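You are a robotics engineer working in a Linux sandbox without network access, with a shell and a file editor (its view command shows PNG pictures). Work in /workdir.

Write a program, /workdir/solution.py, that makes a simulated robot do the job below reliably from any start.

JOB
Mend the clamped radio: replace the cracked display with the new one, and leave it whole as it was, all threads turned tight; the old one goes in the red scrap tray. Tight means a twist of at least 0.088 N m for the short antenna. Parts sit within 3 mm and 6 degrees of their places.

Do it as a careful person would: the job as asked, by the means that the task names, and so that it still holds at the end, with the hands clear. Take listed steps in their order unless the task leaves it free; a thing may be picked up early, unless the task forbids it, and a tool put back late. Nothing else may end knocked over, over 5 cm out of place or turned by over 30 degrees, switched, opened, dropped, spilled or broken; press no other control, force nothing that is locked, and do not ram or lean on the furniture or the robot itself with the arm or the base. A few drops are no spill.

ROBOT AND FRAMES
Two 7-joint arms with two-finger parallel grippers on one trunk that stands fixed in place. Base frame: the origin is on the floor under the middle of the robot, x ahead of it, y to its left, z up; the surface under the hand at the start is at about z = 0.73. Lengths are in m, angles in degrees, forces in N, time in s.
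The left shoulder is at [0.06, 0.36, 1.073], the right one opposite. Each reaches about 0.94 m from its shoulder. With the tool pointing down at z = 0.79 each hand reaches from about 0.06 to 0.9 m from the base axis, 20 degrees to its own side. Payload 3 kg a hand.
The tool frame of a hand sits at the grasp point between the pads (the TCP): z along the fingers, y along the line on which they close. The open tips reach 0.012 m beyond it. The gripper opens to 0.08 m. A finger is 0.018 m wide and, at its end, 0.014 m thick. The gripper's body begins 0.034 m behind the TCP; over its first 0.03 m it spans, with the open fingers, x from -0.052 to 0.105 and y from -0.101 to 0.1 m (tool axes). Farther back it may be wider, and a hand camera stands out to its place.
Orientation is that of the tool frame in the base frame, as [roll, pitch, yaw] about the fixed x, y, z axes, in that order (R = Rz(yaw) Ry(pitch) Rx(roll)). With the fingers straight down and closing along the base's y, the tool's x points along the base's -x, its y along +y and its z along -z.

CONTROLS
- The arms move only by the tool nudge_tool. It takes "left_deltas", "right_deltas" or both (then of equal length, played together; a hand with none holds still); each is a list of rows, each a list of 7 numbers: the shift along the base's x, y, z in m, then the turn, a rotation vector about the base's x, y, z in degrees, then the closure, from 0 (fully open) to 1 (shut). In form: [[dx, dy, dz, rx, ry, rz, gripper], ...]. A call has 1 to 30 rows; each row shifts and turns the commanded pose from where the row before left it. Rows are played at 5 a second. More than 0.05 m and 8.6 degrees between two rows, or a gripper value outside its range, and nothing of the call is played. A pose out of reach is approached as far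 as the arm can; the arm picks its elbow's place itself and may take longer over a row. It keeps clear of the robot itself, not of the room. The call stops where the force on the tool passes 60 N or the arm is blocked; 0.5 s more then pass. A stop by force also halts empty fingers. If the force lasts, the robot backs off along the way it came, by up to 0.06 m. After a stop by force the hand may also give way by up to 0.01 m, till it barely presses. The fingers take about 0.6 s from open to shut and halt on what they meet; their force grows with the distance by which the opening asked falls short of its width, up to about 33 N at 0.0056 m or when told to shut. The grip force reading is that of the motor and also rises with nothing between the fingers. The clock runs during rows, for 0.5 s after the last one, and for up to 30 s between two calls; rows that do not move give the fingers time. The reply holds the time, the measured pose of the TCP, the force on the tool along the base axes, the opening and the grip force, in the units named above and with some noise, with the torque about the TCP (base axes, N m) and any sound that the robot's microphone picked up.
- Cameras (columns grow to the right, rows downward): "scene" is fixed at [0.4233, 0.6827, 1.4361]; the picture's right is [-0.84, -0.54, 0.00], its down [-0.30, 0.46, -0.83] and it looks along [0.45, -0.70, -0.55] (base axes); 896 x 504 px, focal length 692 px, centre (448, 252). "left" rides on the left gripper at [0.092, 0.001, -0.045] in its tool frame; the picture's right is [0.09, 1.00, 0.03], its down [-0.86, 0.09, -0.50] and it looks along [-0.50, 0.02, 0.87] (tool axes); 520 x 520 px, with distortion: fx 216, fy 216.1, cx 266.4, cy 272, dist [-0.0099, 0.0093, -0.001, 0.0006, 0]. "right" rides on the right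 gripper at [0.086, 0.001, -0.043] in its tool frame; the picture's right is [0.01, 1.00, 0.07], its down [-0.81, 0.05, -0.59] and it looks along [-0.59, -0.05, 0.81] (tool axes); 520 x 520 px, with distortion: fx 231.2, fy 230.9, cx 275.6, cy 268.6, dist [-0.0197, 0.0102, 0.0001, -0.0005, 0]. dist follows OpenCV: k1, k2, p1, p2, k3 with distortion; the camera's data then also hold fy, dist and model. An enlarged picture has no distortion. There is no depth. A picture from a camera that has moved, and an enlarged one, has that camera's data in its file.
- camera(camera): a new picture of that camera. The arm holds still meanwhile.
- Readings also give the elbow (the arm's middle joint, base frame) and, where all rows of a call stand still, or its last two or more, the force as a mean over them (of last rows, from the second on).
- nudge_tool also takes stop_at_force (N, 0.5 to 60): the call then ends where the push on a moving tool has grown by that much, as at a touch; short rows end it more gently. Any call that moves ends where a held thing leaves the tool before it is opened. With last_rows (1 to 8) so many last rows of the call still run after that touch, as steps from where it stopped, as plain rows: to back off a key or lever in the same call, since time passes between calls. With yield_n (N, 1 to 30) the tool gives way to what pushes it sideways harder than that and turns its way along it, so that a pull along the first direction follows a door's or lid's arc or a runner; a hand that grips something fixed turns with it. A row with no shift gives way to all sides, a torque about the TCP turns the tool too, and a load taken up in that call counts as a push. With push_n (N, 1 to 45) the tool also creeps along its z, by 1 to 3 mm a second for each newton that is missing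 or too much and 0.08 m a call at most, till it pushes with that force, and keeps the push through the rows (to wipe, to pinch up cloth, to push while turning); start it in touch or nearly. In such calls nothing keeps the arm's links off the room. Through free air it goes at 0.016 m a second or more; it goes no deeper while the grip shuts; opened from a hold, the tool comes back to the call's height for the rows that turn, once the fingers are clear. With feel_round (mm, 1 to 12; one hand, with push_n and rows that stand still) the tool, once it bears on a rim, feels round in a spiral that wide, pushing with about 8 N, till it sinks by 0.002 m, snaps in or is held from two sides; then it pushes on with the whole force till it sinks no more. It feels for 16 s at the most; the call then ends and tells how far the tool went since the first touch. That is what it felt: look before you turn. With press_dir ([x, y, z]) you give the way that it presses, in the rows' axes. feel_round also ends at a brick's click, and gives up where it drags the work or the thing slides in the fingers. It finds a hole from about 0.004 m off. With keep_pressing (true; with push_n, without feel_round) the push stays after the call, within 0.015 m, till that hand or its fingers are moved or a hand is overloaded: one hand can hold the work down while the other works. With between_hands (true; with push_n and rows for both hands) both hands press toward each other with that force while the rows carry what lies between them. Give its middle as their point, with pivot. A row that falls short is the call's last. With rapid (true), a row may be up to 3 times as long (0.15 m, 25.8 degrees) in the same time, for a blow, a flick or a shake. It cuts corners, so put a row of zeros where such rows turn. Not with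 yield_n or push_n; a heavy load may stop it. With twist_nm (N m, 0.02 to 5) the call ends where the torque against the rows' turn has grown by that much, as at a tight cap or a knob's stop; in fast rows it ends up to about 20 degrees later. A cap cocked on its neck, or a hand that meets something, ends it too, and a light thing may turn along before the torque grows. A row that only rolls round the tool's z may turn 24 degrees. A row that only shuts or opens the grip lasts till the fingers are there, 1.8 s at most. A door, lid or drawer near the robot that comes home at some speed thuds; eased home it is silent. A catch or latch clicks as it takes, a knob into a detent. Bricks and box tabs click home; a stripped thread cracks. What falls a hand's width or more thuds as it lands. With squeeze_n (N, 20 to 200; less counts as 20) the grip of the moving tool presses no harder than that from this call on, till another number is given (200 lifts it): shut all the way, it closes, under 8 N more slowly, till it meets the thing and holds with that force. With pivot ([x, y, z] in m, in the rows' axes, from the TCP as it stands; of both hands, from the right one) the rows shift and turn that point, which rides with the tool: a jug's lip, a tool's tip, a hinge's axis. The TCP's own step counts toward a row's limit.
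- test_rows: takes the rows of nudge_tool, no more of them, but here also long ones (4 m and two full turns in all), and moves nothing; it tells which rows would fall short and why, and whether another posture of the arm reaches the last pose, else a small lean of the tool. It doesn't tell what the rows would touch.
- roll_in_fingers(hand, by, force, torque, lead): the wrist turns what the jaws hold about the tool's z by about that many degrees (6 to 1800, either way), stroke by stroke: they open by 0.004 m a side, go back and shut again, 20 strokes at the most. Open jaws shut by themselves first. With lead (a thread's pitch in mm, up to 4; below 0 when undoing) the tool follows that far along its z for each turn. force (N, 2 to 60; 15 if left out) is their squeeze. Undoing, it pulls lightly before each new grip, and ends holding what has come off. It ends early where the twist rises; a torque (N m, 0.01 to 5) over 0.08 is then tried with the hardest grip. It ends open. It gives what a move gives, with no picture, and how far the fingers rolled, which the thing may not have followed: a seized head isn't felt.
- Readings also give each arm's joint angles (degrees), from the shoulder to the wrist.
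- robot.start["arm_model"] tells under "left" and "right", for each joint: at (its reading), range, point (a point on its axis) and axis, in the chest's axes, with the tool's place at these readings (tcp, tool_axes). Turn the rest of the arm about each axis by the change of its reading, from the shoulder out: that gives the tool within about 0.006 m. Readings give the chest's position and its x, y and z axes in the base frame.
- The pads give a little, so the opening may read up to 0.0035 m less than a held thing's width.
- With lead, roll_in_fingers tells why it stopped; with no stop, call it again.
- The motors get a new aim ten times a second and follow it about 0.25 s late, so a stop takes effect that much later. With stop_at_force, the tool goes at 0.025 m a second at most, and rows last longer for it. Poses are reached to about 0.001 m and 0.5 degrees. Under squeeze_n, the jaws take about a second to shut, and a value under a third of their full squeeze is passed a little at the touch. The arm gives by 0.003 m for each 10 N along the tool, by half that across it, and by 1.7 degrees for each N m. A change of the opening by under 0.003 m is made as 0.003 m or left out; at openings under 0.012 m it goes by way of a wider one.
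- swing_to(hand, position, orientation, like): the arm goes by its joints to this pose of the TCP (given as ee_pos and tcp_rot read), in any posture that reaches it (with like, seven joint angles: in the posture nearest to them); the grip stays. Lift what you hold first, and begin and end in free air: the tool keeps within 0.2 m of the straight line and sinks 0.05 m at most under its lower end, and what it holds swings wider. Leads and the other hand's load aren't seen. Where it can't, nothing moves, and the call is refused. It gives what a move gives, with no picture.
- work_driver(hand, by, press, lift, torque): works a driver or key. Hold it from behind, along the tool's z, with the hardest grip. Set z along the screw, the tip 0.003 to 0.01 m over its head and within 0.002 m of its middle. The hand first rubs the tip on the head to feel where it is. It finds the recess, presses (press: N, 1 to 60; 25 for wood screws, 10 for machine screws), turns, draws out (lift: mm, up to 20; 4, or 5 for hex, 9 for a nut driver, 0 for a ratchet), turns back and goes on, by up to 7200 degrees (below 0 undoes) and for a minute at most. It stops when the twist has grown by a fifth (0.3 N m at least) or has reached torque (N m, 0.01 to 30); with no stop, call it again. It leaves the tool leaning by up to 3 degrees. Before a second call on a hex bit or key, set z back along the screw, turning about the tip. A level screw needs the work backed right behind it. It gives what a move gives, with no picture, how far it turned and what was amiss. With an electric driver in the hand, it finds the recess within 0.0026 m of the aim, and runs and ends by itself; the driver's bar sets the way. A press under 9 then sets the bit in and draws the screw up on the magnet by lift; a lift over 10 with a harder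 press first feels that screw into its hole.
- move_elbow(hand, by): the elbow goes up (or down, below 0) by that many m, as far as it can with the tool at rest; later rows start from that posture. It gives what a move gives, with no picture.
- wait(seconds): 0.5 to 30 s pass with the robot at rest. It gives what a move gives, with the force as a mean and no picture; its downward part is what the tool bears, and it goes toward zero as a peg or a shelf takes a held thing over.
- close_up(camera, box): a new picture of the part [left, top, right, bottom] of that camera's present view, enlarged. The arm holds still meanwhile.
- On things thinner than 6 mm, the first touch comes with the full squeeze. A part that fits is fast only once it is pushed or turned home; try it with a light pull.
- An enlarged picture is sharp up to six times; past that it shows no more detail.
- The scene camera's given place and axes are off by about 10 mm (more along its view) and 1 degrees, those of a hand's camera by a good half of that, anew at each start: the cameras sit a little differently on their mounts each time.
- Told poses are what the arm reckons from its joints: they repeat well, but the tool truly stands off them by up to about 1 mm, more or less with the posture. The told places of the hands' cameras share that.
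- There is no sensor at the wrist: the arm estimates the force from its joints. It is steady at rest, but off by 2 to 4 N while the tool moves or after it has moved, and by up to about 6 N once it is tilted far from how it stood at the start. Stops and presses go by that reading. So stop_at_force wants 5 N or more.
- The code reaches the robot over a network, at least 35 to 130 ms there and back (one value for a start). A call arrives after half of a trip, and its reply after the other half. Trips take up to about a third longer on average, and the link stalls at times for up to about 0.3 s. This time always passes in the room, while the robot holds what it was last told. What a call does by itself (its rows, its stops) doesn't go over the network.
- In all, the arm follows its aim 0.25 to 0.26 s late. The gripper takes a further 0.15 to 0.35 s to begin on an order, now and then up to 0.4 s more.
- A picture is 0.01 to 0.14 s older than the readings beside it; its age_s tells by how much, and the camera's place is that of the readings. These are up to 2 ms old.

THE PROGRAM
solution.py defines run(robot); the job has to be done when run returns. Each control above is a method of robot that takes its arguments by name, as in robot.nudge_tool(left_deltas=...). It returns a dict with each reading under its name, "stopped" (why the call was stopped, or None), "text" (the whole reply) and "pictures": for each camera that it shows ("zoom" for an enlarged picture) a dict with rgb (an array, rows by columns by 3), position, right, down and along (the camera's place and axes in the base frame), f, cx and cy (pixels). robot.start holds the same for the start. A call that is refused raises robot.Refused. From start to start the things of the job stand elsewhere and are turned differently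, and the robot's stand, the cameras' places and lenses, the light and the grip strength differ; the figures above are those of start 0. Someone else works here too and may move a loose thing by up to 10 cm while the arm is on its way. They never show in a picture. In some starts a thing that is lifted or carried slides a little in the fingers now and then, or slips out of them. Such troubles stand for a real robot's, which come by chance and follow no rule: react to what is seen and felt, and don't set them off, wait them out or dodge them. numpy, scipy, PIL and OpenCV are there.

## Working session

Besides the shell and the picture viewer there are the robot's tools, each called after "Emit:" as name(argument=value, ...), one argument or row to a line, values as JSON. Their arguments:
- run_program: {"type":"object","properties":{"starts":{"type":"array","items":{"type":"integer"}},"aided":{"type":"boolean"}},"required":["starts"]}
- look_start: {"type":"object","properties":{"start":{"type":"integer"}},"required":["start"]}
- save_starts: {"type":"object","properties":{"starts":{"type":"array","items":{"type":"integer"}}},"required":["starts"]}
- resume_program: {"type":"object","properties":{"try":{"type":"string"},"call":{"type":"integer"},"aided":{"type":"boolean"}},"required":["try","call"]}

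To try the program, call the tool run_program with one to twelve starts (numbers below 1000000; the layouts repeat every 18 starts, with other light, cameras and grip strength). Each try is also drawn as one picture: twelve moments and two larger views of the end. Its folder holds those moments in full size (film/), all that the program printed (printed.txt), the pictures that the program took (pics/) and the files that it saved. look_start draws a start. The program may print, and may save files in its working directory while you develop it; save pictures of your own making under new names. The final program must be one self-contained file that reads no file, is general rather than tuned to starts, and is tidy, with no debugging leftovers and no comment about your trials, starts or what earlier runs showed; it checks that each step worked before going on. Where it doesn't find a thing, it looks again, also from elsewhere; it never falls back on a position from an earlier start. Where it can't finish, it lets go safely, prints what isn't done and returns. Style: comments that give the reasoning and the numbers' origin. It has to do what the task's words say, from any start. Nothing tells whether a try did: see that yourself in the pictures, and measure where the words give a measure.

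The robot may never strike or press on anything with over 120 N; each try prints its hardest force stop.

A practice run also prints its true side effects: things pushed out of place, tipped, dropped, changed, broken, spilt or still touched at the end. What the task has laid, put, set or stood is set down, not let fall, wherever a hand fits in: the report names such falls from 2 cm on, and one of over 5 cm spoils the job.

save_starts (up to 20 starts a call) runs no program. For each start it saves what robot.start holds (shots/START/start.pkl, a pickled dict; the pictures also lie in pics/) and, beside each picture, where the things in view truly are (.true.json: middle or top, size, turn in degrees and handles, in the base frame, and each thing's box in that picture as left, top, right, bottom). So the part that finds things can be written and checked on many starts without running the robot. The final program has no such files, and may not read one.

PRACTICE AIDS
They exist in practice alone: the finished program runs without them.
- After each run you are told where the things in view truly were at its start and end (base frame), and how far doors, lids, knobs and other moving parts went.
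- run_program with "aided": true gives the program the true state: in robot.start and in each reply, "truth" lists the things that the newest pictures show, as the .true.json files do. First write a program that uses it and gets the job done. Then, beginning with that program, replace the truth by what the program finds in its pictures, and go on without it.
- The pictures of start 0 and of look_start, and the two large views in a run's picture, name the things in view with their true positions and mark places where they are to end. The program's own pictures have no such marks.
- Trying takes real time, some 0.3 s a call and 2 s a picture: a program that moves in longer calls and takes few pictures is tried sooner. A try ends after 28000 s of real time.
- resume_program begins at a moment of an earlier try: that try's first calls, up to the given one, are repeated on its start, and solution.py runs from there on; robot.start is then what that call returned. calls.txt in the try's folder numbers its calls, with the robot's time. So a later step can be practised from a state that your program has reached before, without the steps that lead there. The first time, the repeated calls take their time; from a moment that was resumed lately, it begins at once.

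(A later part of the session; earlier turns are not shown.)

```bash
cd /workdir && cat src/g_handling.py
```

```text
# ---------------------------------------------------------------------------
# Picking parts up from the table and setting them down
# ---------------------------------------------------------------------------

class Handling(Bench):
    """Chooses among many poses by their cost: 0 is ideal, a few are fair, infinity is impossible."""

    def cost(self, hand, poses, gap, obstacles):
        """The hand wants 25 mm of room; under 7 mm the pictures don't vouch for it."""
        ease = hand.posture(poses)[0]
        room = np.zeros(len(poses))
        room[ease > 0] = hand.room(poses[ease > 0], gap, obstacles, self.level)
        tilt = np.arccos(np.minimum(-poses[:, 2, 2], 1))
        costs = np.interp(room, (0, 0.007, 0.025), (14, 2, 0)) + 0.5 * (1 - ease) + tilt
        for T in self.failures:
            costs += 5 * (abs(poses - T)[:, :2] < (0.15, 0.15, 0.15, 0.015)).all((1, 2))
        return np.where(room > 0.002, costs, np.inf)

    @staticmethod
    def cheapest(hand, poses, costs, after=()):
        """The cheapest (cost, pose) that the arm can come down on, after some other poses."""
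        for k in np.argsort(costs)[:6]:
            way = [shifted(T, up * Z) for T in (*after, poses[k]) for up in (0.1, 0, 0.1)]
            if costs[k] < np.inf and hand.reaches(way):
                return costs[k], poses[k]
        return np.inf, None

    def spots(self, wish, size, *shunned):
        """Free places on the table for a thing, near a point in the radio's frame, and their costs."""
        inner = self.table.inner[::2, ::2]
        cells = self.table.cells[::2, ::2][inner]
        room = cKDTree(self.obstacles().data[:, :2]).query(cells[:, :2])[0] - size[1] / 2
        edge = ndimage.distance_transform_edt(self.table.top, Table.CELL)[::2, ::2][inner]
        costs = (30 * np.maximum(0.05 - room, 0) + 10 * np.maximum(0.14 - edge, 0)
                 + 4 * np.linalg.norm(cells - apply(self.radio, wish), axis=1))
        if size[2] > 0.06:  # it would be in the way of the gripper's bar at work near these things
            for thing in self.things:
                if (thing in shunned or thing.name in ("scrap tray", "new display")) and thing.T is not None:
                    costs += 12 * np.maximum(0.22 - np.linalg.norm(cells - thing.middle, axis=1), 0)
        left, chosen = np.where(room > 0.02, costs, np.inf), []
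        while len(chosen) < 24 and left.min() < np.inf:
            chosen.append(left.argmin())
            left[np.linalg.norm(cells - cells[chosen[-1]], axis=1) < 0.045] = np.inf
        return cells[chosen], costs[chosen] - costs.min()

    @staticmethod
    def stances(part, hold):
        """The ways to set a held part down at the origin, by tilting the tool: (cost, tool, part at rest).

        A part that leans by well under its tipping angle, and so sinks little, settles on that face.
        """
        for tilt in range(-90, 46, 5):
            held = tool_pose((0, 0, 0), 0, tilt) @ hold
            held = part.resting(shifted(held, -apply(held, part.shape.middle)), 0)
            rest = part.settled(held, 0)
            length, _, height = np.ptp(apply(rest, part.shape.points), axis=0)
            lean, tipping = apart(held, rest)[1], np.degrees(np.arctan(length / height))
            if lean < 3:
                yield 0, rest @ inv(hold), rest
            elif lean < 0.6 * tipping and length * np.radians(lean) < 0.015:
                yield 1 + 3 * lean / tipping, held @ inv(hold), rest

    @staticmethod
    def frames(spots):
        """Each spot at every yaw, and the costs to go with them."""
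        places, costs = spots
        yaws = range(0, 360, 15)
        return np.array([pose(place, yaw * Z) for place in places for yaw in yaws]), np.repeat(costs, len(yaws))

    def feel_table(self):
        """Touch a free spot with the shut fingertips; returns its height."""
        hand = self.left
        frames, costs = self.frames(self.spots((-0.13, 0.15, 0), (0.06, 0.06, 0)))
        poses = frames @ tool_pose(TIPS * Z)
        for _ in range(3):
            _, T = self.cheapest(hand, poses, costs + self.cost(hand, poses, 0, self.obstacles()))
            if T is None:
                break
            hand.open(0)
            self.travel(hand, shifted(T, 0.025 * Z))
            if hand.lower(T[2, 3] - 0.015, step=0.003) and hand.T[2, 3] < T[2, 3] + 0.005:
                return hand.T[2, 3] - TIPS
            costs[np.linalg.norm((poses - T)[:, :2, 3], axis=1) < 0.05] = np.inf
        raise Failed("the table was not felt where it was seen")

    def plan(self, part, takes, spots, drawback):
        """The cheapest way to leave a part at one of the spots: (cost, hand, pose to take it, pose to leave it).

        takes lists (cost, hand, tool pose), with None for the pose if the part is already held.
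        drawback gives a further cost for each pose in which the part would be left.
        """
        options = []
        for cost, hand, T in takes:
            for lean_cost, tool, rest in self.stances(part, hand.hold if T is None else part.held(inv(part.T) @ T)):
                # Upright is best and upside down worst; the left hand is the one that fits parts.
                fixed = cost + lean_cost + 8 * (1 - rest[2, 2]) + 0.5 * (hand is self.right)
                options.append((fixed + np.arccos(min(-tool[2, 2], 1)), fixed, hand, T, tool, rest))
        (frames, spot_costs), obstacles = self.frames(spots), self.obstacles(part)
        plan = (np.inf, None, None, None)
        for least, fixed, hand, T, tool, rest in sorted(options, key=lambda option: option[0]):
            if least > plan[0] - 1:
                break
            poses = frames @ tool
            costs = (fixed + spot_costs + abs(hand.posture(poses)[1]) / 1000
                     + self.cost(hand, poses, part.opening(inv(rest) @ tool), obstacles))
            if drawback and costs.min() < plan[0]:
                costs[costs < plan[0]] += drawback(frames[costs < plan[0]] @ rest)
            cost, end = self.cheapest(hand, poses, np.where(costs < plan[0], costs, np.inf), [] if T is None else [T])
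            if end is not None:
                plan = (cost, hand, T, end)
        log("plan", part.name, len(options), round(plan[0], 1))  # DEV
        return plan

    def put_down(self, hand, spots, drawback=None):
        """Set the load down at one of the spots; tells whether the hand can."""
        part, into_tray = hand.load, self.in_tray(spots[0]).any()
        for _ in range(4):
            *_, T = self.plan(part, [(0, hand, None)], spots, drawback)
            if T is None:
                return False
            log("placing", part.name, hand.side, T[:3, 3], hand.coordinates(T)[3:].round())  # DEV
            self.travel(hand, shifted(T, 0.035 * Z))
            distance, angle = hand.check_hold()
            if distance < 0.005 and angle < 3:
                break
        if into_tray:
            self.recheck(hand, self.tray)
        floor = self.level + TRAY_FLOOR * into_tray
        borne = hand.lower(T[2, 3] - 0.015, step=0.003)
        left_at = hand.T @ hand.hold
        log("set down", part.name, round((apply(left_at, part.shape.points)[:, 2].min() - floor) * 1000, 1))  # DEV
        # If it touches early in two places, it is not the places that are wrong but its pose in the fingers.
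        if not hand.balked and (not borne or apply(left_at, part.shape.points)[:, 2].min() > floor + 0.008):
            hand.balked = True
            self.table.clutter = np.vstack([self.table.clutter, apply(part.resting(left_at, floor), part.skin)])
            raise Lost(self.tray, hand) if into_tray else Mishap(f"the place for the {part.name} is not free")
        hand.open(part.width(inv(hand.hold)) + 0.01)
        part.T, part.done = part.settled(left_at, floor), into_tray
        part.felt = apart(part.T, left_at)[1] < 3
        hand.move(self.over(part, hand.aim))
        self.recheck(hand, part)
        return True

    def park(self, hand):
        if not self.put_down(hand, self.spots(hand.load.parking, hand.load.shape.size)):
            raise Failed(f"there is no room to set the {hand.load.name} down")

    @staticmethod
    def over(part, T):
        """T, raised until the fingertips are 2 cm over the part."""
        return at_height(T, part.points[:, 2].max() + 0.032)

    def grasp(self, hand, part, grip):
        """From over a part, bring the open fingers down on both sides of it and shut them."""
        T = part.T @ grip
        hand.open(part.opening(grip))
        hand.move(self.over(part, T))
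        if hand.lower(T[2, 3], step=0.004):
            if hand.T[2, 3] > T[2, 3] + 0.006:  # else a finger has met a low neighbour, and the grip will do
                raise Lost(part, hand)
            hand.rise(0.001)
        hand.close(part, inv(part.T) @ at_height(T, hand.T[2, 3]))

    def pick(self, hand, part, T):
        grip = inv(part.T) @ T
        log("pick", part.name, hand.side, T[:3, 3], hand.coordinates(T)[3:].round())  # DEV
        self.engage(hand)
        self.travel(hand, self.over(part, T))
        try:
            self.recheck(hand, part)
            self.grasp(hand, part, grip)
        except Lost:
            self.failures.append(T)
            raise
        hand.rise(0.02, 0.007)

    def grips(self, hand, part, skew, short, obstacles):
        """The (cost, tool pose) pairs that take a resting part.

        The fingers close skew degrees off one of its short axes, and stop short of a full grip.
        """
        if part.round and abs(part.T[2, 2]) > 0.9:
            yaws = range(skew, 360, 30)
        else:
            yaws = {heading(axis) + turn + off for axis, length in zip(part.T[:3, :3].T, part.shape.size)
                    if abs(axis[2]) < 0.6 and length < 0.07 for turn in (-90, 90) for off in (-skew, skew)}
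        ends = (part.grip[2, 3], part.shape.middle[2], 0.015)[:3 if part.shape.size[2] > 0.07 else 2]
        places, skin = apply(part.T, np.outer(ends, Z)), apply(part.T, part.skin)
        for place in places:  # the fingertips stay 3 mm over the ground, the gripper's bar 1 cm over the part
            near = skin[np.linalg.norm((skin - place)[:, :2], axis=1) < 0.03, 2]
            place[2] = max(place[2], near.max() - 0.022, skin[:, 2].min() + 0.015)
        itself = cKDTree(skin)
        for yaw in yaws:
            closing = apply(pose(turn=yaw * Z), Y)
            centred = np.unique((places + dot(part.middle - places, closing) * closing * (not skew)).round(4), axis=0)
            poses = np.array([tool_pose(place, yaw, tilt) for place in centred for tilt in range(-60, 31, 10)])
            poses = poses @ pose(-short * Z)
            costs = self.cost(hand, poses, part.opening(inv(part.T) @ poses[0]), obstacles)
            fine = (costs < np.inf) & (hand.room(poses, 0.2, itself, self.level) > 0.002)  # fingers aside
            yield from zip(costs[fine], poses[fine])

    def takes(self, part, obstacles):
        """The ways to take a resting part, as (cost, hand, tool pose)."""
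        takes = []
        for short in (0, 0.007) if abs(part.T[2, 2]) > 0.9 else [0]:  # lying parts are too low for it
            for skew in (0, 15, 30):
                extra = skew / 10 + 400 * short
                if all(cost > 1 + extra for cost, *_ in takes):
                    takes += [(cost + extra, hand, T) for hand in self.hands
                              for cost, T in self.grips(hand, part, skew, short, obstacles)]
        return takes

    def hardship(self, part, *without):
        """The least cost of taking a resting part, were some other things not there."""
        return min((cost for cost, *_ in self.takes(part, self.obstacles(part, *without))), default=np.inf)

    def make_room(self, part):
        """Carry off the parts that hem a part in, unless they are as hard to get at."""
        for other in self.placed_parts():
            if other is part or other.on_radio() or np.linalg.norm(other.middle - part.middle) > 0.15:
                continue
            cost = self.hardship(part)
            if cost > 4 and not self.in_tray(other.middle) and max(self.hardship(part, other), self.hardship(other)) < cost - 2:
                log("make room", other.name, cost)  # DEV
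                self.carry(other, self.spots(other.parking, other.shape.size, part))

    def carry(self, part, spots, drawback=None):
        """Move a resting part to one of the spots with whichever hand does it best; tells whether one can."""
        self.engage(None)
        keep("bench", self.frozen())  # DEV
        _, hand, T, _ = self.plan(part, self.takes(part, self.obstacles(part)), spots, drawback)
        if hand is None:
            return False
        self.pick(hand, part, T)
        if not self.put_down(hand, spots, drawback):
            raise Mishap(f"the {part.name} has turned in the fingers")
        return True

    def frozen(self):  # DEV
        hands = {k: {a: b for a, b in vars(v).items() if a not in ("robot", "lens", "load")} for k, v in vars(self).items() if isinstance(v, Hand)}  # DEV
        things = [(type(t).__name__, {**vars(t), "shape": vars(t.shape)}) for t in self.things]  # DEV
        return {"hands": hands, "things": things, "table": vars(self.table), "radio": self.radio, "level": self.level}  # DEV
    # DEV
    def fetch(self, part):
        """Get a part into the left hand, held as for fitting.

        One that lies, is out of reach or is badly turned is first stood up in a free place.
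        """
        hand, gap = self.left, part.opening(part.grip)

        def drawback(rests):
            """The cost of the next grip: as for fitting, or slanting from the top of a lying part."""
            if rests[0][2, 2] > 0.9:
                grips = [pose(turn=yaw * Z) @ part.grip for yaw in range(0, 360, 60 if part.round else 360)]
            else:
                place = (*apply(rests[0], part.grip[:3, 3])[:2], self.level + 0.016)
                grips = [inv(rests[0]) @ tool_pose(place, heading(rests[0][:3, 2]) + yaw, tilt)
                         for yaw, tilt in ((180, 30), (0, -45))]
            return np.min([self.cost(hand, rests @ grip, gap, obstacles) for grip in grips], axis=0, initial=4)

        for _ in range(7):
            self.engage(hand)
            if part.T[2, 2] > 0.9:
                poses = np.array([part.T @ pose(turn=yaw * Z) @ part.grip
                                  for yaw in range(0, 360, 15 if part.round else 360)])
                costs = self.cost(hand, poses, gap, self.obstacles(part))
                costs[1:] += 0.5  # taken as it was set down, it lies in the fingers as it did
                cost, T = self.cheapest(hand, poses, costs)
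                if cost < 4:
                    part.T = T @ inv(part.grip)
                    return self.pick(hand, part, T)
            self.make_room(part)
            obstacles = self.obstacles(part)
            if not self.carry(part, self.spots(part.parking, part.shape.size), drawback):
                break
        raise Failed(f"no hand can take the {part.name} as it lies")
```

```bash
cd /workdir && cat src/e_hand.py src/d_table.py
```

```text
# ---------------------------------------------------------------------------
# An arm with its gripper and camera
# ---------------------------------------------------------------------------

class Hand:
    # Balls (x, y, z, radius in mm; tool frame) round the gripper's bar, the box on its back,
    # the camera on its stalk and the flange, measured in pictures of the hand.
    BODY = np.vstack([grid([0], span(84, 21), (-58, -95), [26]), grid([-41], span(28, 28), [-70], [24]),
                      [(55, 0, -88, 16), (94, 0, -72, 28), (0, 55, -133, 44)],
                      grid([0], [0], (-135, -180, -235), [52])]) / 1000

    def __init__(self, robot, side):
        self.robot, self.side = robot, side
        model = robot.start["arm_model"][side]
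        self.shoulder = np.add(robot.start["chest position"], model["point"][0])
        self.sense = np.sign(-np.dot(model["axis"][6], model["tool_axes"][2]))  # of the last joint
        self.mid_roll = self.sense * np.mean(model["range"][6])
        # Out of the other arm's way, over all that is on the table and under the scene camera.
        self.rest = tool_pose(self.shoulder * (0, 1.55, 0) + (0.45, 0, TABLE + 0.28), tilt=20)
        self.closure = 0.0
        self.load = None  # the part held
        self.hold = None  # its pose in the tool frame
        self.balked = False  # whether a try to set it down has failed
        self.mount = None  # correction of the camera's told pose
        self.eye = None  # the camera's true pose in the tool frame
        self.lens = None  # a whole view, for its lens data
        self.heard = ""
        self.read(robot.start)
        self.aim = self.T  # the commanded pose, from which rows go on

    def read(self, reply):
        own = {k[len(self.side) + 1:]: v for k, v in reply.items() if k.startswith(self.side)}
        if "ee_pos" in own:
            turn = Rotation.from_euler("xyz", own["tcp_rot"], degrees=True).as_rotvec(degrees=True)
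            self.T, self.gap = pose(own["ee_pos"], turn), own["finger_gap"]
            self.joints = own["joint angles"]
            self.roll = self.sense * self.joints[6] - self.mid_roll
            self.force = np.array(own.get("mean force", own["wrist_force"])); self.q = own["joint angles"]  # DEV
        self.heard += reply.get("heard") or ""
        CLOCK[0] = reply.get("time_s", CLOCK[0]); self.text = reply.get("text", "")  # DEV
        if reply.get("heard") or (reply.get("stopped") and "as was asked" not in reply["stopped"]): log("!!", reply.get("heard"), str(reply.get("stopped"))[:90], self.T[:3, 3])  # DEV
        # Nothing that is handled here is thinner than 9 mm.
        if self.load and (self.gap < 0.005 or "left the tool" in (reply.get("stopped") or "")):
            part, self.load, self.aim = self.load, None, self.T
            raise Lost(part, self)
        return reply

    # -- Moving

    @staticmethod
    def coordinates(T):
        """Place, lean from straight down, and yaw."""
        lean = unit(np.cross(-Z, T[:3, 2])) * np.degrees(np.arccos(min(1, -T[2, 2])))
        return np.array([*T[:3, 3], *lean[:2], heading(-(pose(turn=-lean) @ T)[:3, 0])])

    def way(self, poses, step, degrees):
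        """Poses through the given ones, at most step and degrees apart.

        The yaw goes round the way that keeps the last joint within its range.
        """
        out, roll = [poses[0]], self.roll
        for A, B in zip(poses, poses[1:]):
            a = self.coordinates(A)
            d = self.coordinates(B) - a
            d[5] = wrap(d[5])
            if abs(d[5]) > 3 or np.linalg.norm(d[:2]) > 0.02:
                before, roll = roll, self.posture(B[None])[1][0]
                d[5] += 360 * round((roll - before - d[5]) / 360)
            count = max(np.linalg.norm(d[:3]) / step, (np.linalg.norm(d[3:5]) + abs(d[5])) / degrees)
            out += [pose(c[:3], (*c[3:5], 0)) @ tool_pose((0, 0, 0), c[5])
                    for c in np.linspace(a, a + d, int(count) + 2)[1:]]
        return out

    def rows(self, poses, step=0.04, degrees=8):
        way = self.way([self.aim, *poses], step, degrees)
        return [[*(B - A)[:3, 3], *turn_between(A, B)] for A, B in zip(way, way[1:])]

    def deltas(self, rows):
        return {self.side + "_deltas": [[*map(float, row), float(self.closure)] for row in rows]}

    def play(self, rows, **options):
        """Play any number of rows; tells whether they were stopped."""
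        return any(self.read(self.robot.nudge_tool(**self.deltas(rows[n:n + 30]), **options))["stopped"]
                   for n in range(0, len(rows), 30))

    def move(self, *poses):
        stopped, T = self.play(self.rows(poses) + [np.zeros(6)]), poses[-1]
        distance, angle = apart(self.T, T)
        if len(poses) > 1 and abs(self.posture(T[None])[1][0] - self.roll) > 25: log("roll guess", self.posture(T[None])[1].round(), round(self.roll), self.q, T[:3, 3])  # DEV
        if stopped or distance > 0.005 or angle > 3:
            self.aim = self.T
            log("off", distance, angle, self.q, self.force)  # DEV
            raise Mishap(f"the {self.side} hand did not get where it was sent")
        # Each move ends some 0.3 mm off its aim, at random: trust a reading only by a quarter.
        self.aim = pose((T + (self.T - T) / 4)[:3, 3], turn_between(T, self.T) / 4) @ shifted(T, -T[:3, 3])

    def untwist(self):
        """Left to itself, the elbow wanders out to the side: swing it back over the arm's line."""
        first, second, third, *others = self.joints
        if abs(third) > 25:
            like = [wrap(first + third), second * float(np.cos(np.radians(third))), 0, *others]
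            with contextlib.suppress(self.robot.Refused):
                self.read(self.robot.swing_to(hand=self.side, position=self.aim[:3, 3].tolist(),
                                              orientation=roll_pitch_yaw(self.aim), like=like))
            log("untwist", [first, second, third], self.joints[:3], apart(self.T, self.aim)[0].round(4))  # DEV

    def go_to_height(self, z, step=0.02, **options):
        """Go straight up or down; tells whether the hand was stopped."""
        rise = z - self.aim[2, 3]
        count = int(abs(rise) / step) + 1
        stopped = self.play([[0, 0, rise / count, 0, 0, 0]] * count, **options)
        self.aim = at_height(self.aim, self.T[2, 3] if stopped else z)
        return stopped

    def rise(self, by, step=0.02, **options):
        return self.go_to_height(self.T[2, 3] + by, step, **options)

    def lower(self, z, force=6, step=0.002):
        """Go down to z, or until something bears the hand; tells whether something does.

        The force estimate wanders in motion, so only a second stop at one height counts.
        """
        last = np.inf
        for _ in range(8):
            if not self.go_to_height(z, step, stop_at_force=force):
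                return False
            if last - self.T[2, 3] < 0.001:
                break
            last = self.T[2, 3]
        return True

    # -- Gripping

    def open(self, gap):
        self.load, self.closure = None, max(0, 1 - gap / 0.08)
        if abs(self.gap - min(gap, 0.08)) > 0.003:
            self.play(np.zeros((2, 6)))

    def close(self, part, grip):
        """Shut the fingers on a part; grip is the tool's pose in the part's frame."""
        self.closure, hold = 1.0, part.held(grip)
        width = part.width(inv(hold))
        for _ in range(5):
            before = self.gap
            self.play(np.zeros((2, 6)), squeeze_n=part.squeeze)
            if before - self.gap < 0.0005:
                break
        log("close", part.name, self.gap, round(width, 4), _)  # DEV
        if not width - 0.005 < self.gap < width + 0.003:  # the pads give, and the antenna tapers
            self.open(part.opening(grip))
            raise Lost(part, self)
        self.load, self.hold, self.balked, part.T, part.done = part, hold, False, None, False

    # -- Where it can go

    def posture(self, poses):
        """Guess how the arm stands at each of some poses, with its elbow up.

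        Returns the ease (1: well within reach, under 0: out of it), the last joint's angle from
        the middle of its range, and points along the forearm. Lengths are the arm model's.
        """
        upper, fore, offset, hand = 0.3266, 0.3928, 0.088, 0.207
        x, z = poses[:, :3, 0], poses[:, :3, 2]
        last = poses[:, :3, 3] - hand * z
        back = unit(self.shoulder - last)
        for _ in range(3):
            line = last + offset * back - self.shoulder
            length, normal = np.sqrt(dot(line, line)), unit(np.cross(Z, line))
            # The forearm's axis passes over the elbow, by 12 degrees as seen from the wrist.
            dip = np.arccos(np.clip((fore ** 2 + length ** 2 - upper ** 2) / (2 * fore * length), -1, 1)) + 0.21
            forearm = np.cos(dip) * unit(line) + np.sin(dip) * np.cross(normal, unit(line))
            # A nearly straight wrist keeps its hinge level.
            hinge = np.cross(forearm, z) + 0.4 * dot(forearm, z) ** 4 * normal
            back = unit(np.cross(hinge, z))
        roll = wrap(np.degrees(np.arctan2(dot(np.cross(x, back), z), dot(x, back))) - self.mid_roll)
        ease = np.hstack([(upper + fore - 0.006 - length) / 0.03, (length - 0.25) / 0.1,
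                          (152 - abs(roll)) / 30, (dot(hinge, normal) + 0.1) / 0.4]).min(1)
        points = [last + offset * back - along * forearm + across * unit(hinge)
                  for along, across in grid((0, 0.07, 0.14, 0.21), span(0.07, 0.07))]
        return np.minimum(ease, 1), roll[:, 0], np.stack(points, 1)

    def room(self, poses, gap, obstacles, level, load=np.zeros((0, 3))):
        """For each pose, how far the arm, the hand and a load's points keep from a tree of obstacles.

        It is negative where the arm or the hand's body comes down to the given level.
        """
        # The fingers do least harm where they touch, so they are taken 7 mm thinner than they are.
        # The first ball is the tip once it has shut by 8 mm.
        fingers = np.array([(0, -1, 3, 2), (0, 7, 3, 2), (0, 14, -12, 4), (0, 22, -28, 7)]) / 1000
        fingers[:, 1] += gap / 2
        light = np.vstack([fingers, fingers * (1, -1, 1, 1), np.pad(load, ((0, 0), (0, 1)))])
        balls, forearm = np.vstack([light, self.BODY]), self.posture(poses)[2]
        centres = np.hstack([balls[:, :3] @ poses[:, :3, :3].transpose(0, 2, 1) + poses[:, None, :3, 3], forearm])
        radii = np.append(balls[:, 3], [0.06] * forearm.shape[1])
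        room = (obstacles.query(centres, distance_upper_bound=0.09)[0] - radii).min(1)
        lowest = (centres[..., 2] - radii)[:, len(light):].min(1)
        return np.where(lowest > level + 0.002, room, -1)

    def reaches(self, poses):
        try:
            reply = self.robot.test_rows(**self.deltas(self.rows(poses, 0.5, 90)))
        except self.robot.Refused:  # it takes over two full turns
            return False
        if "every row is in reach" not in reply["text"]: log("short:", reply["text"][:150], self.coordinates(poses[-1]))  # DEV
        return "every row is in reach" in reply["text"]

    # -- Seeing

    def calibrate(self):
        """Find out how the camera sits; the black pads need a light ground behind them."""
        for tilt in (20, 40, 0):
            self.move(tool_pose(self.rest[:3, 3], tilt=tilt))
            self.mount = np.eye(4)
            self.lens = self.look()
            self.eye = inv(self.T) @ self.lens.T
            shots = []
            for gap, groups in ((0.016, [slice(0, 2)]), (0.08, [slice(0, 1), slice(1, 2)])):
                self.open(gap)
                for tips in groups:
                    points = apply(self.T, np.vstack(finger_bodies(gap)[tips]))
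                    shots.append((View(self.enlarged(points, 0.015)), self.gap))
            mount, support = mount_correction(self.eye, shots)
            log("mount", self.side, mount[:3, 3] * 1000, round(support, 2))  # DEV
            if support > 0.6:
                self.mount, self.eye = mount, self.eye @ mount
                return
        raise Failed(f"the {self.side} camera does not see its fingers")

    def view(self, picture):
        view = View(picture, self.mount)
        for body in finger_bodies(self.gap):
            view.hide(apply(self.T, body))
        return view

    def look(self):
        return self.view(self.read(self.robot.camera(camera=self.side))["pictures"][self.side])

    def sees(self, point):
        self.lens.T = self.T @ self.eye
        return sample(self.lens.usable, self.lens.project([point]))[0] > 0

    def enlarged(self, points, margin):
        self.lens.T = self.T @ self.eye
        pixels, size = self.lens.project(points), self.lens.size
        half = np.ptp(pixels, axis=0).max() / 2 + margin * self.lens.scale_at(np.mean(points, 0))
        half = np.clip(half, size.min() / 12, size.min() / 2)  # sharp up to six times
        centre = np.clip((pixels.min(0) + pixels.max(0)) / 2, half, size - half)
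        frame = [int(v) for v in (*(centre - half), *(centre + half))]
        return self.read(self.robot.close_up(camera=self.side, box=frame))["pictures"]["zoom"]

    def zoom(self, points, margin=0.01):
        return self.view(self.enlarged(points, margin))

    def check_hold(self):
        """See how the load lies in the fingers; returns the distance and angle by which it has slid.

        Between the pads it can only slide in their plane and swing about the line of closing.
        """
        shape, before = self.load.shape, self.hold
        view = self.zoom(apply(self.T @ before, shape.points))
        view.T, reaches = self.eye, (0.002, 0.001, 0.0005)
        slop = (0.002, 0.0002, 0.002, *((0.1, 0.2, 0) if self.load.round else (0.3, 1, 0.5)))
        keep("hold", (self.load.name, shape.points, before, view))  # DEV
        down = unit(-self.T[2, :3] * (1, 0, 1))
        swings = not self.load.name.endswith("knob")  # too little of a knob shows to tell
        far = [pose(turn=angle * Y) @ shifted(before, by * down)
               for angle, by in grid(span(72 * swings, 12), np.arange(0, shape.size.max() / 2, 0.01))]
        (_, far), = search([view], shape, far, grid(span(0.006, 0.003), [0], span(0.006, 0.003)), 0.002)
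        shifts = grid(span(0.009, 0.0015), [0], span(0.009, 0.0015))
        turns = np.array([pose(turn=angle * Y) for angle in span(15 * swings, 3)])
        slid = [search([view], shape, turns @ T, shifts, 0.001)[0][1] for T in (before, far)]
        support, seen = confirm(view, shape, (before, *slid), slop, reaches)
        if self.load.name.endswith("display") and apart(inv(seen), self.load.grip)[1] < 15:
            # Its screen faces the camera then, and has a far crisper border than its body.
            support, seen = best([(support, seen), refine([view], shape.only(shape.marks), seen, slop, reaches)[:2]])
        log("hold", self.load.name, round(support, 2), (apply(seen, shape.middle) - apply(before, shape.middle)) * 1000, turn_between(before, seen).round(1))  # DEV
        if support > (0.3 if swings else 0.65):
            self.hold = seen
        return apart(self.hold, before)


# ---------------------------------------------------------------------------
# The table: where it is bare and what stands on it
# ---------------------------------------------------------------------------

def plain_regions(view):
    """Labels for the parts of a picture that edges close in; 0 on the edges."""
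    tone = cv2.GaussianBlur(view.channel("any"), (0, 0), 0.8)
    slope = np.linalg.norm(np.gradient(tone, axis=(0, 1)), axis=(0, 3))
    # Soft shadows stay under this slope; the opening shuts small leaks in an edge.
    plain = ndimage.binary_opening((slope < 0.012) & (view.usable > 0), iterations=2)
    labels = ndimage.label(plain)[0]
    return ndimage.maximum_filter(labels, 3).astype(np.float32)


class Table:
    """A map of the table top within the arms' reach, from views all round."""

    CELL = 0.005
    XS, YS = np.arange(0.2, 1.15, CELL), span(0.65, CELL)

    def __init__(self, views, radio_foot):
        self.cells = grid(self.XS, self.YS, [radio_foot[2]]).reshape(len(self.XS), len(self.YS), 3)
        ring = radio_foot + turned([(100, 0), (130, 0)])
        shows_table, shows_nothing = [], []
        for view in views:
            labels = plain_regions(view)
            areas = np.bincount(labels.astype(int).ravel())
            around = np.bincount(sample(labels, np.round(view.project(ring))).astype(int), minlength=2)
            shows_table.append(np.uint8(labels == 1 + around[1:].argmax()) * around[1:].any())
            shows_nothing.append(np.uint8((labels > 0) & (areas[labels.astype(int)] > 5000)))
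        self.bare_in = sum(sample(mask, view.project(self.cells)) for view, mask in zip(views, shows_table))
        self.bare = self.bare_in > 0
        self.top = np.zeros(self.bare.shape, np.uint8)
        patches = ndimage.label(ndimage.binary_opening(self.bare_in > 1, iterations=2))[0]
        largest = patches == 1 + np.bincount(patches.ravel(), minlength=2)[1:].argmax()
        if not largest.any():
            raise Failed("the table was not seen")
        cv2.fillConvexPoly(self.top, cv2.convexHull(np.argwhere(largest)[:, ::-1].astype(np.int32)), 1)
        self.top = self.top > 0

        # A covered cell may be built over up to where some view looks through to a plain ground.
        self.inner = ndimage.binary_erosion(self.top, iterations=2)
        column = self.cells[::2, ::2][(self.inner & ~self.bare)[::2, ::2]]
        # The next table may be some 4 cm higher.
        rim = ndimage.binary_dilation(self.top, iterations=6) & ~ndimage.binary_dilation(self.top, iterations=2)
        self.clutter = self.cells[::2, ::2][rim[::2, ::2]] + 0.04 * Z
        for _ in range(15):
            column = column + 0.01 * Z
            for view, mask in zip(views, shows_nothing):
                column = column[sample(mask, view.project(column)) == 0]
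            self.clutter = np.vstack([self.clutter, column])

    def is_bare(self, points):
        return sample(np.uint8(self.bare), (points - self.cells[0, 0])[..., 1::-1] / self.CELL) > 0

    def suspects(self):
        """Cells on the table that few views show bare: there a thing may stand."""
        covered = self.bare_in < 0.6 * ndimage.maximum_filter(self.bare_in, 15)
        return self.cells[ndimage.binary_dilation((covered | ~self.bare) & self.inner)]
```

```bash
cd /workdir && cat src/f_bench.py
```

```text
# ---------------------------------------------------------------------------
# The things on the bench
# ---------------------------------------------------------------------------

class Thing:
    """A shape at the pose T, which is None while it is held or lost."""

    def __init__(self, name, shape, T=None):
        self.name, self.shape, self.T = name, shape, T
        self.felt = False  # whether T is known from setting it down, which is finer than sight
        # Points all over its surface, for keeping clear of it.
        patches = []
        for index, _ in shape.solids:
            for a, b, c in shape.points[index][ConvexHull(shape.points[index], qhull_options="QJ").simplices]:
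                steps = np.linspace(0, 1, 2 + int(np.ptp([a, b, c], axis=0).max() / 0.006))
                u, v = grid(steps, steps).T
                patches.append((a + np.outer(u, b - a) + np.outer(v, c - a))[u + v < 1.001])
        skin = np.vstack(patches)
        self.skin = skin[np.unique(np.round(skin / 0.004), axis=0, return_index=True)[1]]

    @property
    def points(self):
        return apply(self.T, self.shape.points)

    @property
    def middle(self):
        return apply(self.T, self.shape.middle)

    def covers(self, points, margin=0):
        """Which points lie over or under the thing, by more than the margin."""
        if self.T is None:
            return np.zeros(points.shape[:-1], bool)
        sides = ConvexHull(self.points[:, :2]).equations
        return (points[..., :2] @ sides[:, :2].T + sides[:, 2] < -margin).all(-1)

    def resting(self, T, z):
        """T, raised or lowered until the thing rests at the height z."""
        return shifted(T, (z - apply(T, self.shape.points)[:, 2].min()) * Z)

    def squared(self, T, normal):
        """T, turned about the thing's middle until its nearest face lies flat on a plane."""
        axis = max([*T[:3, :3].T, *-T[:3, :3].T], key=lambda axis: axis @ normal)
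        middle = apply(T, self.shape.middle)
        turn = unit(np.cross(axis, normal)) * np.degrees(np.arccos(min(1, axis @ normal)))
        return pose(middle, turn) @ shifted(T, -middle)

    def settled(self, T, z):
        return self.resting(self.squared(T, Z), z)

    def turns(self, rough):
        """The ways in which it can rest, centred over the origin."""
        return [pose(turn=yaw * Z) for yaw in range(0, 180, 10)]


class Part(Thing):
    """A part of the radio: home is its pose there, grip the tool's pose on it for fitting."""

    def __init__(self, name, shape, home, grip, squeeze, parking):
        super().__init__(name, shape, home)
        self.home, self.grip, self.squeeze, self.parking = home, grip, squeeze, parking
        self.round = abs(shape.size[0] - shape.size[1]) < 0.001
        self.fine = max(0.001, shape.size.max() / 70)  # how well its edges fit: sizes are known to 1 or 2 %
        self.done = False  # whether it has been fitted for good

    def turns(self, rough, propped=False):
        """Roughly, a part looks the same from both ends. Propped, it has one edge 1 to 3 cm up."""
        faces = [0 * Y, 90 * Y] if self.round else [0 * Y, 90 * Y, 90 * X, -90 * Y, -90 * X, 180 * X]
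        rests = [pose(turn=face) for face in faces[:3 if rough else 6]]
        if propped:
            rests = [pose(turn=np.degrees(np.arcsin(rise / length)) * axis) @ T for T in rests
                     for axis, length in zip((Y, X), abs(apply(T, self.shape.size)))
                     for rise in span(0.03, 0.01) if 0 < abs(rise) < 0.8 * length]
        turns = [pose(turn=yaw * Z) @ T for T in rests for yaw in range(0, 180 if rough else 360, 12)
                 if not (self.round and yaw and T[2, 2] == 1)]
        return [self.resting(shifted(T, -apply(T, self.shape.middle)), 0) for T in turns]

    def lookalikes(self, T):
        """The other ways round in which it would take up about the same room as at T."""
        size, middle = self.shape.size, self.shape.middle
        turns = ([180 * X, 90 * X, -90 * X, 90 * Y, -90 * Y] if self.round
                 else Rotation.create_group("O").as_rotvec(degrees=True))
        return [self.resting(T @ pose(middle, turn) @ pose(-middle), apply(T, self.shape.points)[:, 2].min())
                for turn in turns if turn.any() and abs(abs(apply(pose(turn=turn), size)) - size).max() < 0.008]

    def judge(self, views, T, lean=0):
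        """Fit it to close views; returns the support, the pose and the vote of its marks."""
        _, T, _ = refine(views, self.shape, T, (0.002, 0.002, lean / 2500, lean, lean, 5),
                         self.fine * np.array([3, 2, 1.5]))
        # The views disagree by up to 2 mm, which each is allowed to make up for.
        fits = [refine([view], self.shape, T, (0.001, 0.001, 0, 0, 0, 1), self.fine * np.array([3, 1.5, 1]))
                for view in views]
        # Scraps of outline and few views make for chance matches.
        shown = [sample(view.usable, view.project(apply(T, self.skin))).mean() for view in views]
        support = np.dot([support for support, *_ in fits], shown) / (sum(shown) + 0.3)
        return support, T, sum(evidence(view, self.shape, A) for view, (_, A, _) in zip(views, fits))

    def way_round(self, views, T, lean=0, margin=0):
        """Judge T and its lookalikes, which have to win by the margin: (support, pose, whether one has)."""
        ways = [self.judge(views, A, lean) for A in (T, *self.lookalikes(T))]
        log("  ways", np.array([s for s, *_ in ways]).round(2), np.array([e for *_, e in ways]).round(1))  # DEV
        return best((0.75 * (1 + len(views)) * support + vote - margin * (n > 0), support, A, n > 0)
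                    for n, (support, A, vote) in enumerate(ways))[1:]

    def on_radio(self):
        """Whether it sits at its place, or is caught over it, if askew."""
        if self.T is None:
            return False
        x, y, z = (self.T - self.home)[:3, 3]
        return np.hypot(x, y) < 0.015 and z > -0.01 and self.T[2, 2] > 0.8

    def held(self, grip):
        """Its pose in the tool frame, once the pads have squared and centred it."""
        hold = self.squared(inv(grip), Y)
        return shifted(hold, -apply(hold, self.shape.middle) * Y)

    def width(self, grip):
        return np.ptp(apply(inv(grip), self.shape.points)[:, 1])

    def opening(self, grip):
        return min(0.08, self.width(grip) + 0.016)


class Bench:
    """Knows where things are, and takes the hands there without touching anything."""

    # Place, yaw and tilt of the left hand for views of the table from all sides it can reach.
    STATIONS = [((0.45, 0.25), -15, 0), ((0.72, 0.25), -70, 0), ((0.66, 0.03), -20, -10),
                ((0.5, 0), 0, 0), ((0.47, -0.22), 20, 0)]

    def __init__(self, robot):
        self.hands = self.right, self.left = Hand(robot, "right"), Hand(robot, "left")
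        self.things = []
        self.radio = None  # the pose of its frame, on the table
        self.level = None  # the table's height
        self.table = None
        self.fixtures = np.zeros((0, 3))  # points on the things that have no part in the job
        self.chassis = None
        self.tours = 0
        self.failures = []  # tool poses at which something went wrong
        self.tray = self.add(Thing("scrap tray", tray_shape()))
        walls = self.tray.skin[abs(self.tray.skin[:, :2]).max(1) > 0.0425]
        self.tray.skin = np.vstack([walls * (s, s, 1) for s in (0.96, 1.04)])  # it is hollow; a fit lies mid-wall

    def add(self, thing):
        self.things.append(thing)
        return thing

    def known(self, *but):
        """Points on all the things whose places are known."""
        return np.vstack([apply(t.T, t.skin) for t in self.things if t.T is not None and t not in but])

    def placed_parts(self):
        return [t for t in self.things if isinstance(t, Part) and t.T is not None]

    def distance_to_known(self, points):
        return cKDTree(self.known()[:, :2]).query(points[:, :2])[0]

    def in_tray(self, points):
        return self.tray.covers(points, 0.003)

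    def ground(self, points):
        """The points, dropped onto the table, the tray's floor, the clamp or the radio."""
        points = np.array(points, float)
        points[:, 2] = self.level + TRAY_FLOOR * self.in_tray(points)
        for thing in self.things:
            if thing.name in ("chassis", "housing") and thing.T is not None and thing.T[2, 2] > 0.9:
                local = apply(inv(thing.T), points)[:, :2]
                for index, colour in thing.shape.solids:
                    low, high = thing.shape.points[index].min(0), thing.shape.points[index].max(0)
                    if colour:
                        points[((low[:2] < local) & (local < high[:2])).all(1), 2] = thing.T[2, 3] + high[2]
        return points

    def obstacles(self, *but):
        return cKDTree(np.vstack([self.table.clutter, self.known(*but)]), balanced_tree=False, compact_nodes=False)

    # -- Getting about

    def engage(self, hand):
        """One hand works at a time, while the other rests at its side."""
        for other in self.hands:
            if other is not hand and apart(other.T, other.rest)[0] > 0.02:
                self.travel(other, other.rest)
        if hand and hand.mount is None:
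            self.travel(hand, hand.rest)
            hand.calibrate()

    def travel(self, hand, T):
        """Go up, across and down to T, no higher than leaves 2 cm of room.

        A load goes slowly, and keeps low over the open table: should it slip, it has not far to fall.
        """
        load = apply(hand.hold, hand.load.skin) if hand.load else np.zeros((0, 3))
        obstacles = self.table and self.obstacles()

        def cramped(poses, room):
            return hand.room(poses, hand.gap, obstacles, self.level, load) < room if self.table else False

        ends = np.array([hand.aim, T])
        way = np.array(hand.way([at_height(end, 0) for end in ends], 0.018, 7))
        hanging = (way[:, 2, :3] @ load.T).min(1, initial=0)
        lowest = (np.maximum(ends[:, 2, 3].min(), self.level + 0.015 - hanging) if hand.load
                  else np.clip(hand.rest[2, 3], *sorted(ends[:, 2, 3])))
        heights = way[:, 2, 3]
        heights[:] = lowest
        low = heights < HIGH
        while low.any():
            low[low] = cramped(way[low], 0.02)
            heights[low] += 0.01
            low &= heights < HIGH
        raised = np.nonzero(ndimage.binary_dilation(heights > lowest))[0]
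        if not hand.load:
            way = np.array([at_height(end, heights.max()) for end in ends])
        elif len(raised):
            heights[raised[0]:raised[-1] + 1] = heights.max()
        way[[0, -1], 2, 3] = np.maximum(way[[0, -1], 2, 3], ends[:, 2, 3])
        if not hand.reaches(way[::len(way) // 12 + 1]):  # a joint at its end throws the tool off its way
            way[:, 2, 3] = np.maximum(way[:, 2, 3], hand.rest[2, 3])
            log("route raised")  # DEV
        if hand.load: log("route", " ".join(f"{h * 100:.0f}" for h in heights - self.level))  # DEV
        hand.move(way[0], *way)  # a move cuts a corner that is given only once
        hand.untwist()
        down = np.array(hand.way([way[-1], T], 0.012, 8))
        tight = down[cramped(down, 0.012)]
        if len(tight):
            hand.go_to_height(min(tight[0][2, 3] + 0.012, way[-1][2, 3]))
            if hand.lower(T[2, 3], step=0.005):
                self.failures.append(T)
                log("blocked", hand.T[2, 3] - T[2, 3], hand.force, hand.room(hand.T[None], hand.gap, obstacles, self.level), hand.q)  # DEV
                raise Mishap(f"something is in the way of the {hand.side} hand")
        if way[-1][2, 3] > T[2, 3]:
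            hand.move(T)

    def tour(self):
        """Stop the left hand at each station; each tour sees things from a little elsewhere."""
        self.engage(self.left)
        aside = 0.02 * (self.tours // 2 % 3) * np.array([-1, 1, 0])
        if self.table:
            aside[1] += np.clip(self.radio[1, 3], 0, 0.16)
        self.tours += 1
        for place, yaw, tilt in self.STATIONS[::1 if self.tours % 2 else -1]:
            self.travel(self.left, tool_pose(aside + (*place, HIGH), yaw, tilt))
            self.left.open(0.08)
            yield self.left

    def circle(self, radio, z, points, margin):
        """Enlarged views of some points from three sides, with the left hand at z over the radio."""
        views = []
        for yaw in heading(radio[:3, 0]) + np.array([40, -35, -100]):
            T = tool_pose((*radio[:2, 3], z), yaw) @ pose(0.05 * X)
            self.left.move(T) if views else self.travel(self.left, T)
            self.left.open(0.08)
            views.append(self.left.zoom(points, margin))
        return views

    def survey(self):
        return keep("survey", [hand.look() for hand in self.tour()])  # DEV
        return [hand.look() for hand in self.tour()]

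    # -- Finding things

    def find_radio(self):
        """Find the radio, which faces the robot; returns its scale and the survey's views."""
        stretches = 0.04 * np.array([(1, 1, 0), (0, 0, 1)])
        places = grid(np.arange(0.35, 0.95, 0.015), span(0.42, 0.015), TABLE + span(0.1, 0.02))
        for _ in range(3):
            shape, views = radio_shape(), self.survey()
            guesses = search(views, shape, [pose(turn=yaw * Z) for yaw in (-30, 0, 30)], places, 0.011, 5, 0.03)
            support, T, scale = best(
                refine(views, shape, narrow(views, shape, T, 0.02, level=False),
                       (0.005, 0.005, 0.005, 0, 0, 5), (0.005, 0.003, 0.002), stretches)
                for _, T in guesses)
            log("radio", round(support, 2), T[:3, 3], scale)  # DEV
            if support < 0.4:
                continue
            shape = shape.scaled(scale)
            top = apply(T, shape.size[2] * Z)
            support, self.radio, rest = refine(self.circle(T, top[2] + 0.04, [top - 0.11 * Z], 0.075), shape, T,
                                               (0.003, 0.003, 0.003, 0, 0, 2), (0.003, 0.0015, 0.001), stretches)
            log("radio", round(support, 2), self.radio[:3, 3], round(heading(self.radio[:3, 0]), 1), scale * rest)  # DEV
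            if support > 0.35:
                self.level = self.radio[2, 3]
                return scale * rest, views
        raise Failed("the radio was not found")

    def find_leaflet(self, views):
        shape = leaflet_shape()
        turns = [pose(turn=(heading(self.radio[:3, 0]) + yaw) * Z) for yaw in span(30, 6)]
        # Its lower edge has bare table in front of it and none behind.
        places = self.table.cells[::2, ::2][self.table.top[::2, ::2]]
        strips = box((-25, 10, 50), span(200, 20), [0])
        weights = np.where(strips[:, 0] < 0, 1, -1)
        scores = np.array([self.table.is_bare(places[:, None] + apply(T, strips)) @ weights for T in turns])
        likely = places[scores.max(0) > 0.7 * scores.max()]
        (_, T), = search(views, shape, turns, likely, 0.012)
        T = narrow(views, shape, T, 0.015)
        # Its top is white on a white wall; where that does not show, it has to keep its proportions.
        support, T, scale = best(
            refine(views, shape, T, (0.01, 0.01, 0, 0, 0, 5), (0.02, 0.01, 0.005, 0.004), 0.1 * stretches)
            for stretches in (np.eye(3), np.ones((1, 3))))
        log("leaflet", round(support, 2), T[:3, 3], scale)  # DEV
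        if support > 0.35:  # else it stays in the table's map, as an unknown thing
            self.add(Thing("leaflet", shape.scaled(scale), T))

    def on_fixture(self, points):
        return cKDTree(self.fixtures[:, :2]).query(points[..., :2])[0] < 0.009

    def doubt(self, points):
        """What to take off the score of a find where something else stands."""
        others = [part.covers(points) for part in self.placed_parts() if not part.on_radio()]
        return 0.25 * np.any([self.on_fixture(points), *others], axis=0)

    def identify(self, part, views, guess, manner):
        """How well, and in which pose, close views show the part near a guess.

        It may rest "flat" on the ground, "perched" on something low or "propped" against it.
        """
        near = self.ground(apply(guess, part.shape.middle) + part.fine * grid(span(24, 3), span(24, 3), [0]))
        odd, count, spacing = manner != "flat", 5, 0
        if manner == "perched":
            near, count, spacing = np.vstack([near + rise * Z for rise in (0, 0.01, 0.02)]), 8, 0.008
        elif manner == "propped":
            near[:, 2] = near[:, 2].min()
        starts = search(views, part.shape, part.turns(odd, manner == "propped"), near, 2 * part.fine,
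                        count, spacing, -self.doubt(near))
        support, T, _ = best(part.judge(views, narrow(views, part.shape, T, 0.004), 5 * odd) for _, T in starts)
        if support > 0.3:
            support, T, _ = part.way_round(views, T, 5 * odd)
        middle = apply(T, part.shape.middle)
        log("  candidate", part.name, round(support, 2), self.doubt(middle), len(views), middle, T[:3, 2], round(heading(T[:3, 1]) - 90))  # DEV
        return support - self.doubt(middle) - 0.06 * odd, T  # with more freedom, anything fits better

    def guesses(self, thing, views, near, count):
        """Poses at which whole views suggest the thing.

        First come those that match best, lie near a point, cover the table
        and stand apart from the edges of known things.
        """
        places = self.table.suspects()
        places = places[self.distance_to_known(places) > 0.006]
        covered = ~self.table.is_bare(places) & ~self.in_tray(places)
        bonus = (0.25 * covered - self.doubt(places) + 15 * np.minimum(self.distance_to_known(places), 0.022)
                 - 0.6 * np.linalg.norm((places - near)[:, :2], axis=1))
        return [T for _, T in search(views, thing.shape, thing.turns(rough=True), places, 0.004, count, 0.025, bonus)]

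    def locate(self, thing, near, views=None):
        """Search the whole table for a thing, and bring the map of the table up to date."""
        thing.T, thing.felt = None, False
        for count, enough in ((5, 0.5), (8, 0.45), (12, 0.35)):
            views = views or self.survey()
            self.table = Table(views, (*self.radio[:2, 3], self.level))
            for part in self.placed_parts():  # a falling part may have knocked others away
                if self.table.is_bare(apply(part.T, part.skin)).mean() > 0.8:
                    log("gone", part.name)  # DEV
                    part.T = None
            guesses, scale = self.guesses(thing, views, near, count), 1
            if isinstance(thing, Part):
                # Whole views don't show a part on the radio or its clamp: look right below, too.
                guesses.append(pose(self.ground([near])[0] + 0.01 * Z - thing.shape.middle))
                support, T = self.decide(thing, near, guesses, self.inspect(thing, guesses))
            else:
                support, T, scale = best(refine(views, thing.shape, T, (0.005, 0.005, 0, 0, 0, 8),
                                                (0.012, 0.008, 0.004, 0.004), 0.1 * np.eye(3)[:2]) for T in guesses)
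                log("tray size", scale * thing.shape.size)  # DEV
            log("locate", thing.name, round(support, 2), T[:3, 3])  # DEV
            if support > enough:
                thing.T, thing.shape, thing.skin = T, thing.shape.scaled(scale), thing.skin * scale
            # Contact shadows make known things look 2 cm wider in the map.
            clutter = self.table.clutter[~self.in_tray(self.table.clutter)]
            self.table.clutter = clutter[self.distance_to_known(clutter) > np.where(self.on_fixture(clutter), 0.015, 0.025)]
            if thing.T is not None:
                return
            views = None
        raise Failed(f"the {thing.name} was not found")

    def inspect(self, part, guesses):
        """Parts are too small for whole views: enlarge each guess from several stations."""
        close, known = [[] for _ in guesses], cKDTree(self.known())
        for hand in self.tour():
            for T, views in zip(guesses, close):
                point = apply(T, part.shape.middle)
                sight = np.linspace(point, (hand.T @ hand.eye)[:3, 3], 80)[7:]
                if hand.sees(point) and known.query(sight)[0].min() > 0.009:
                    views.append(hand.zoom([point], 0.7 * part.shape.size.max() + 0.02))
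        keep("inspect", (part.name, part.shape.points, guesses, close, self.level))  # DEV
        return close

    def decide(self, part, near, guesses, close):
        """The best find; of two displays, the nearer one."""
        found = [(0, guesses[0])]
        for manner in ("flat", "perched", "propped"):
            if best(found)[0] < 0.55:
                found += [self.identify(part, views, T, manner) for T, views in zip(guesses, close) if len(views) > 1]
        return max(found, key=lambda find: min(find[0], 0.6) - 0.2 * np.linalg.norm(find[1][:2, 3] - near[:2]))

    def find_on_seat(self, part):
        """Tell whether a part sits at its place in the radio, or is caught over it."""
        self.engage(self.left)
        self.left.go_to_height(self.level + 0.32)  # over a housing that stands on the shafts
        rises = grid([0], [0], np.arange(0, self.clear_height(part), 0.0015))
        points = apply(part.home, part.shape.points)
        views = self.circle(self.radio, self.level + 0.32, np.vstack([points, points + rises[-1]]), 0.01)
        keep("seat", (part.name, part.shape.points, part.home, rises, views))  # DEV
        (_, T), = search(views, part.shape, [part.home], rises, 0.0015)
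        support, T, _ = refine(views, part.shape, T, (0.002, 0.002, 0.002, 2, 2, 0), (0.003, 0.0015, 0.001))
        log("seat", part.name, round(support, 2), (T - part.home)[:3, 3] * 1000)  # DEV
        if support > 0.45:
            part.T = part.home if apart(T, part.home)[0] < 0.003 else at_height(part.home, T[2, 3])
        return support > 0.45

    def clear_height(self, part):
        """How far over its place a part's foot is 5 mm clear of the shafts' ends."""
        return self.chassis.points[:, 2].max() + 0.005 - part.home[2, 3]

    def recheck(self, hand, thing):
        """Look once more from close by: the thing is lost unless it is seen about where expected."""
        view = hand.zoom(thing.points, 0.012)
        if hand.load:
            view.hide(apply(hand.T @ hand.hold, hand.load.shape.points))
        keep("still", (thing.name, thing.shape.points, thing.T, view))  # DEV
        small = isinstance(thing, Part)
        spin = 0 if small and thing.round and thing.T[2, 2] ** 2 > 0.5 else 3
        (_, moved), = search([view], thing.shape, [thing.T], grid(*[span(0.008, 0.002)] * 2, [0]), 0.002)
        support, T = confirm(view, thing.shape, (thing.T, moved), (0.002, 0.002, 0, 0, 0, spin),
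                             (0.003, 0.0015, 0.001) if small else (0.01, 0.008))
        log("still", thing.name, round(support, 2), (T - thing.T)[:3, 3] * 1000, round(apart(T, thing.T)[1], 1))  # DEV
        if support < (0.38 if apart(T, thing.T)[0] < 0.01 else 0.55):
            raise Lost(thing, hand)
        if small:
            _, other, flipped = thing.way_round([view], T, margin=0.5)  # about what one plain mark gives
            if flipped:
                thing.T = other
                raise Mishap(f"the {thing.name} lies another way round")
        if not thing.felt or apart(T, thing.T)[0] > 0.003:
            thing.T = T
```

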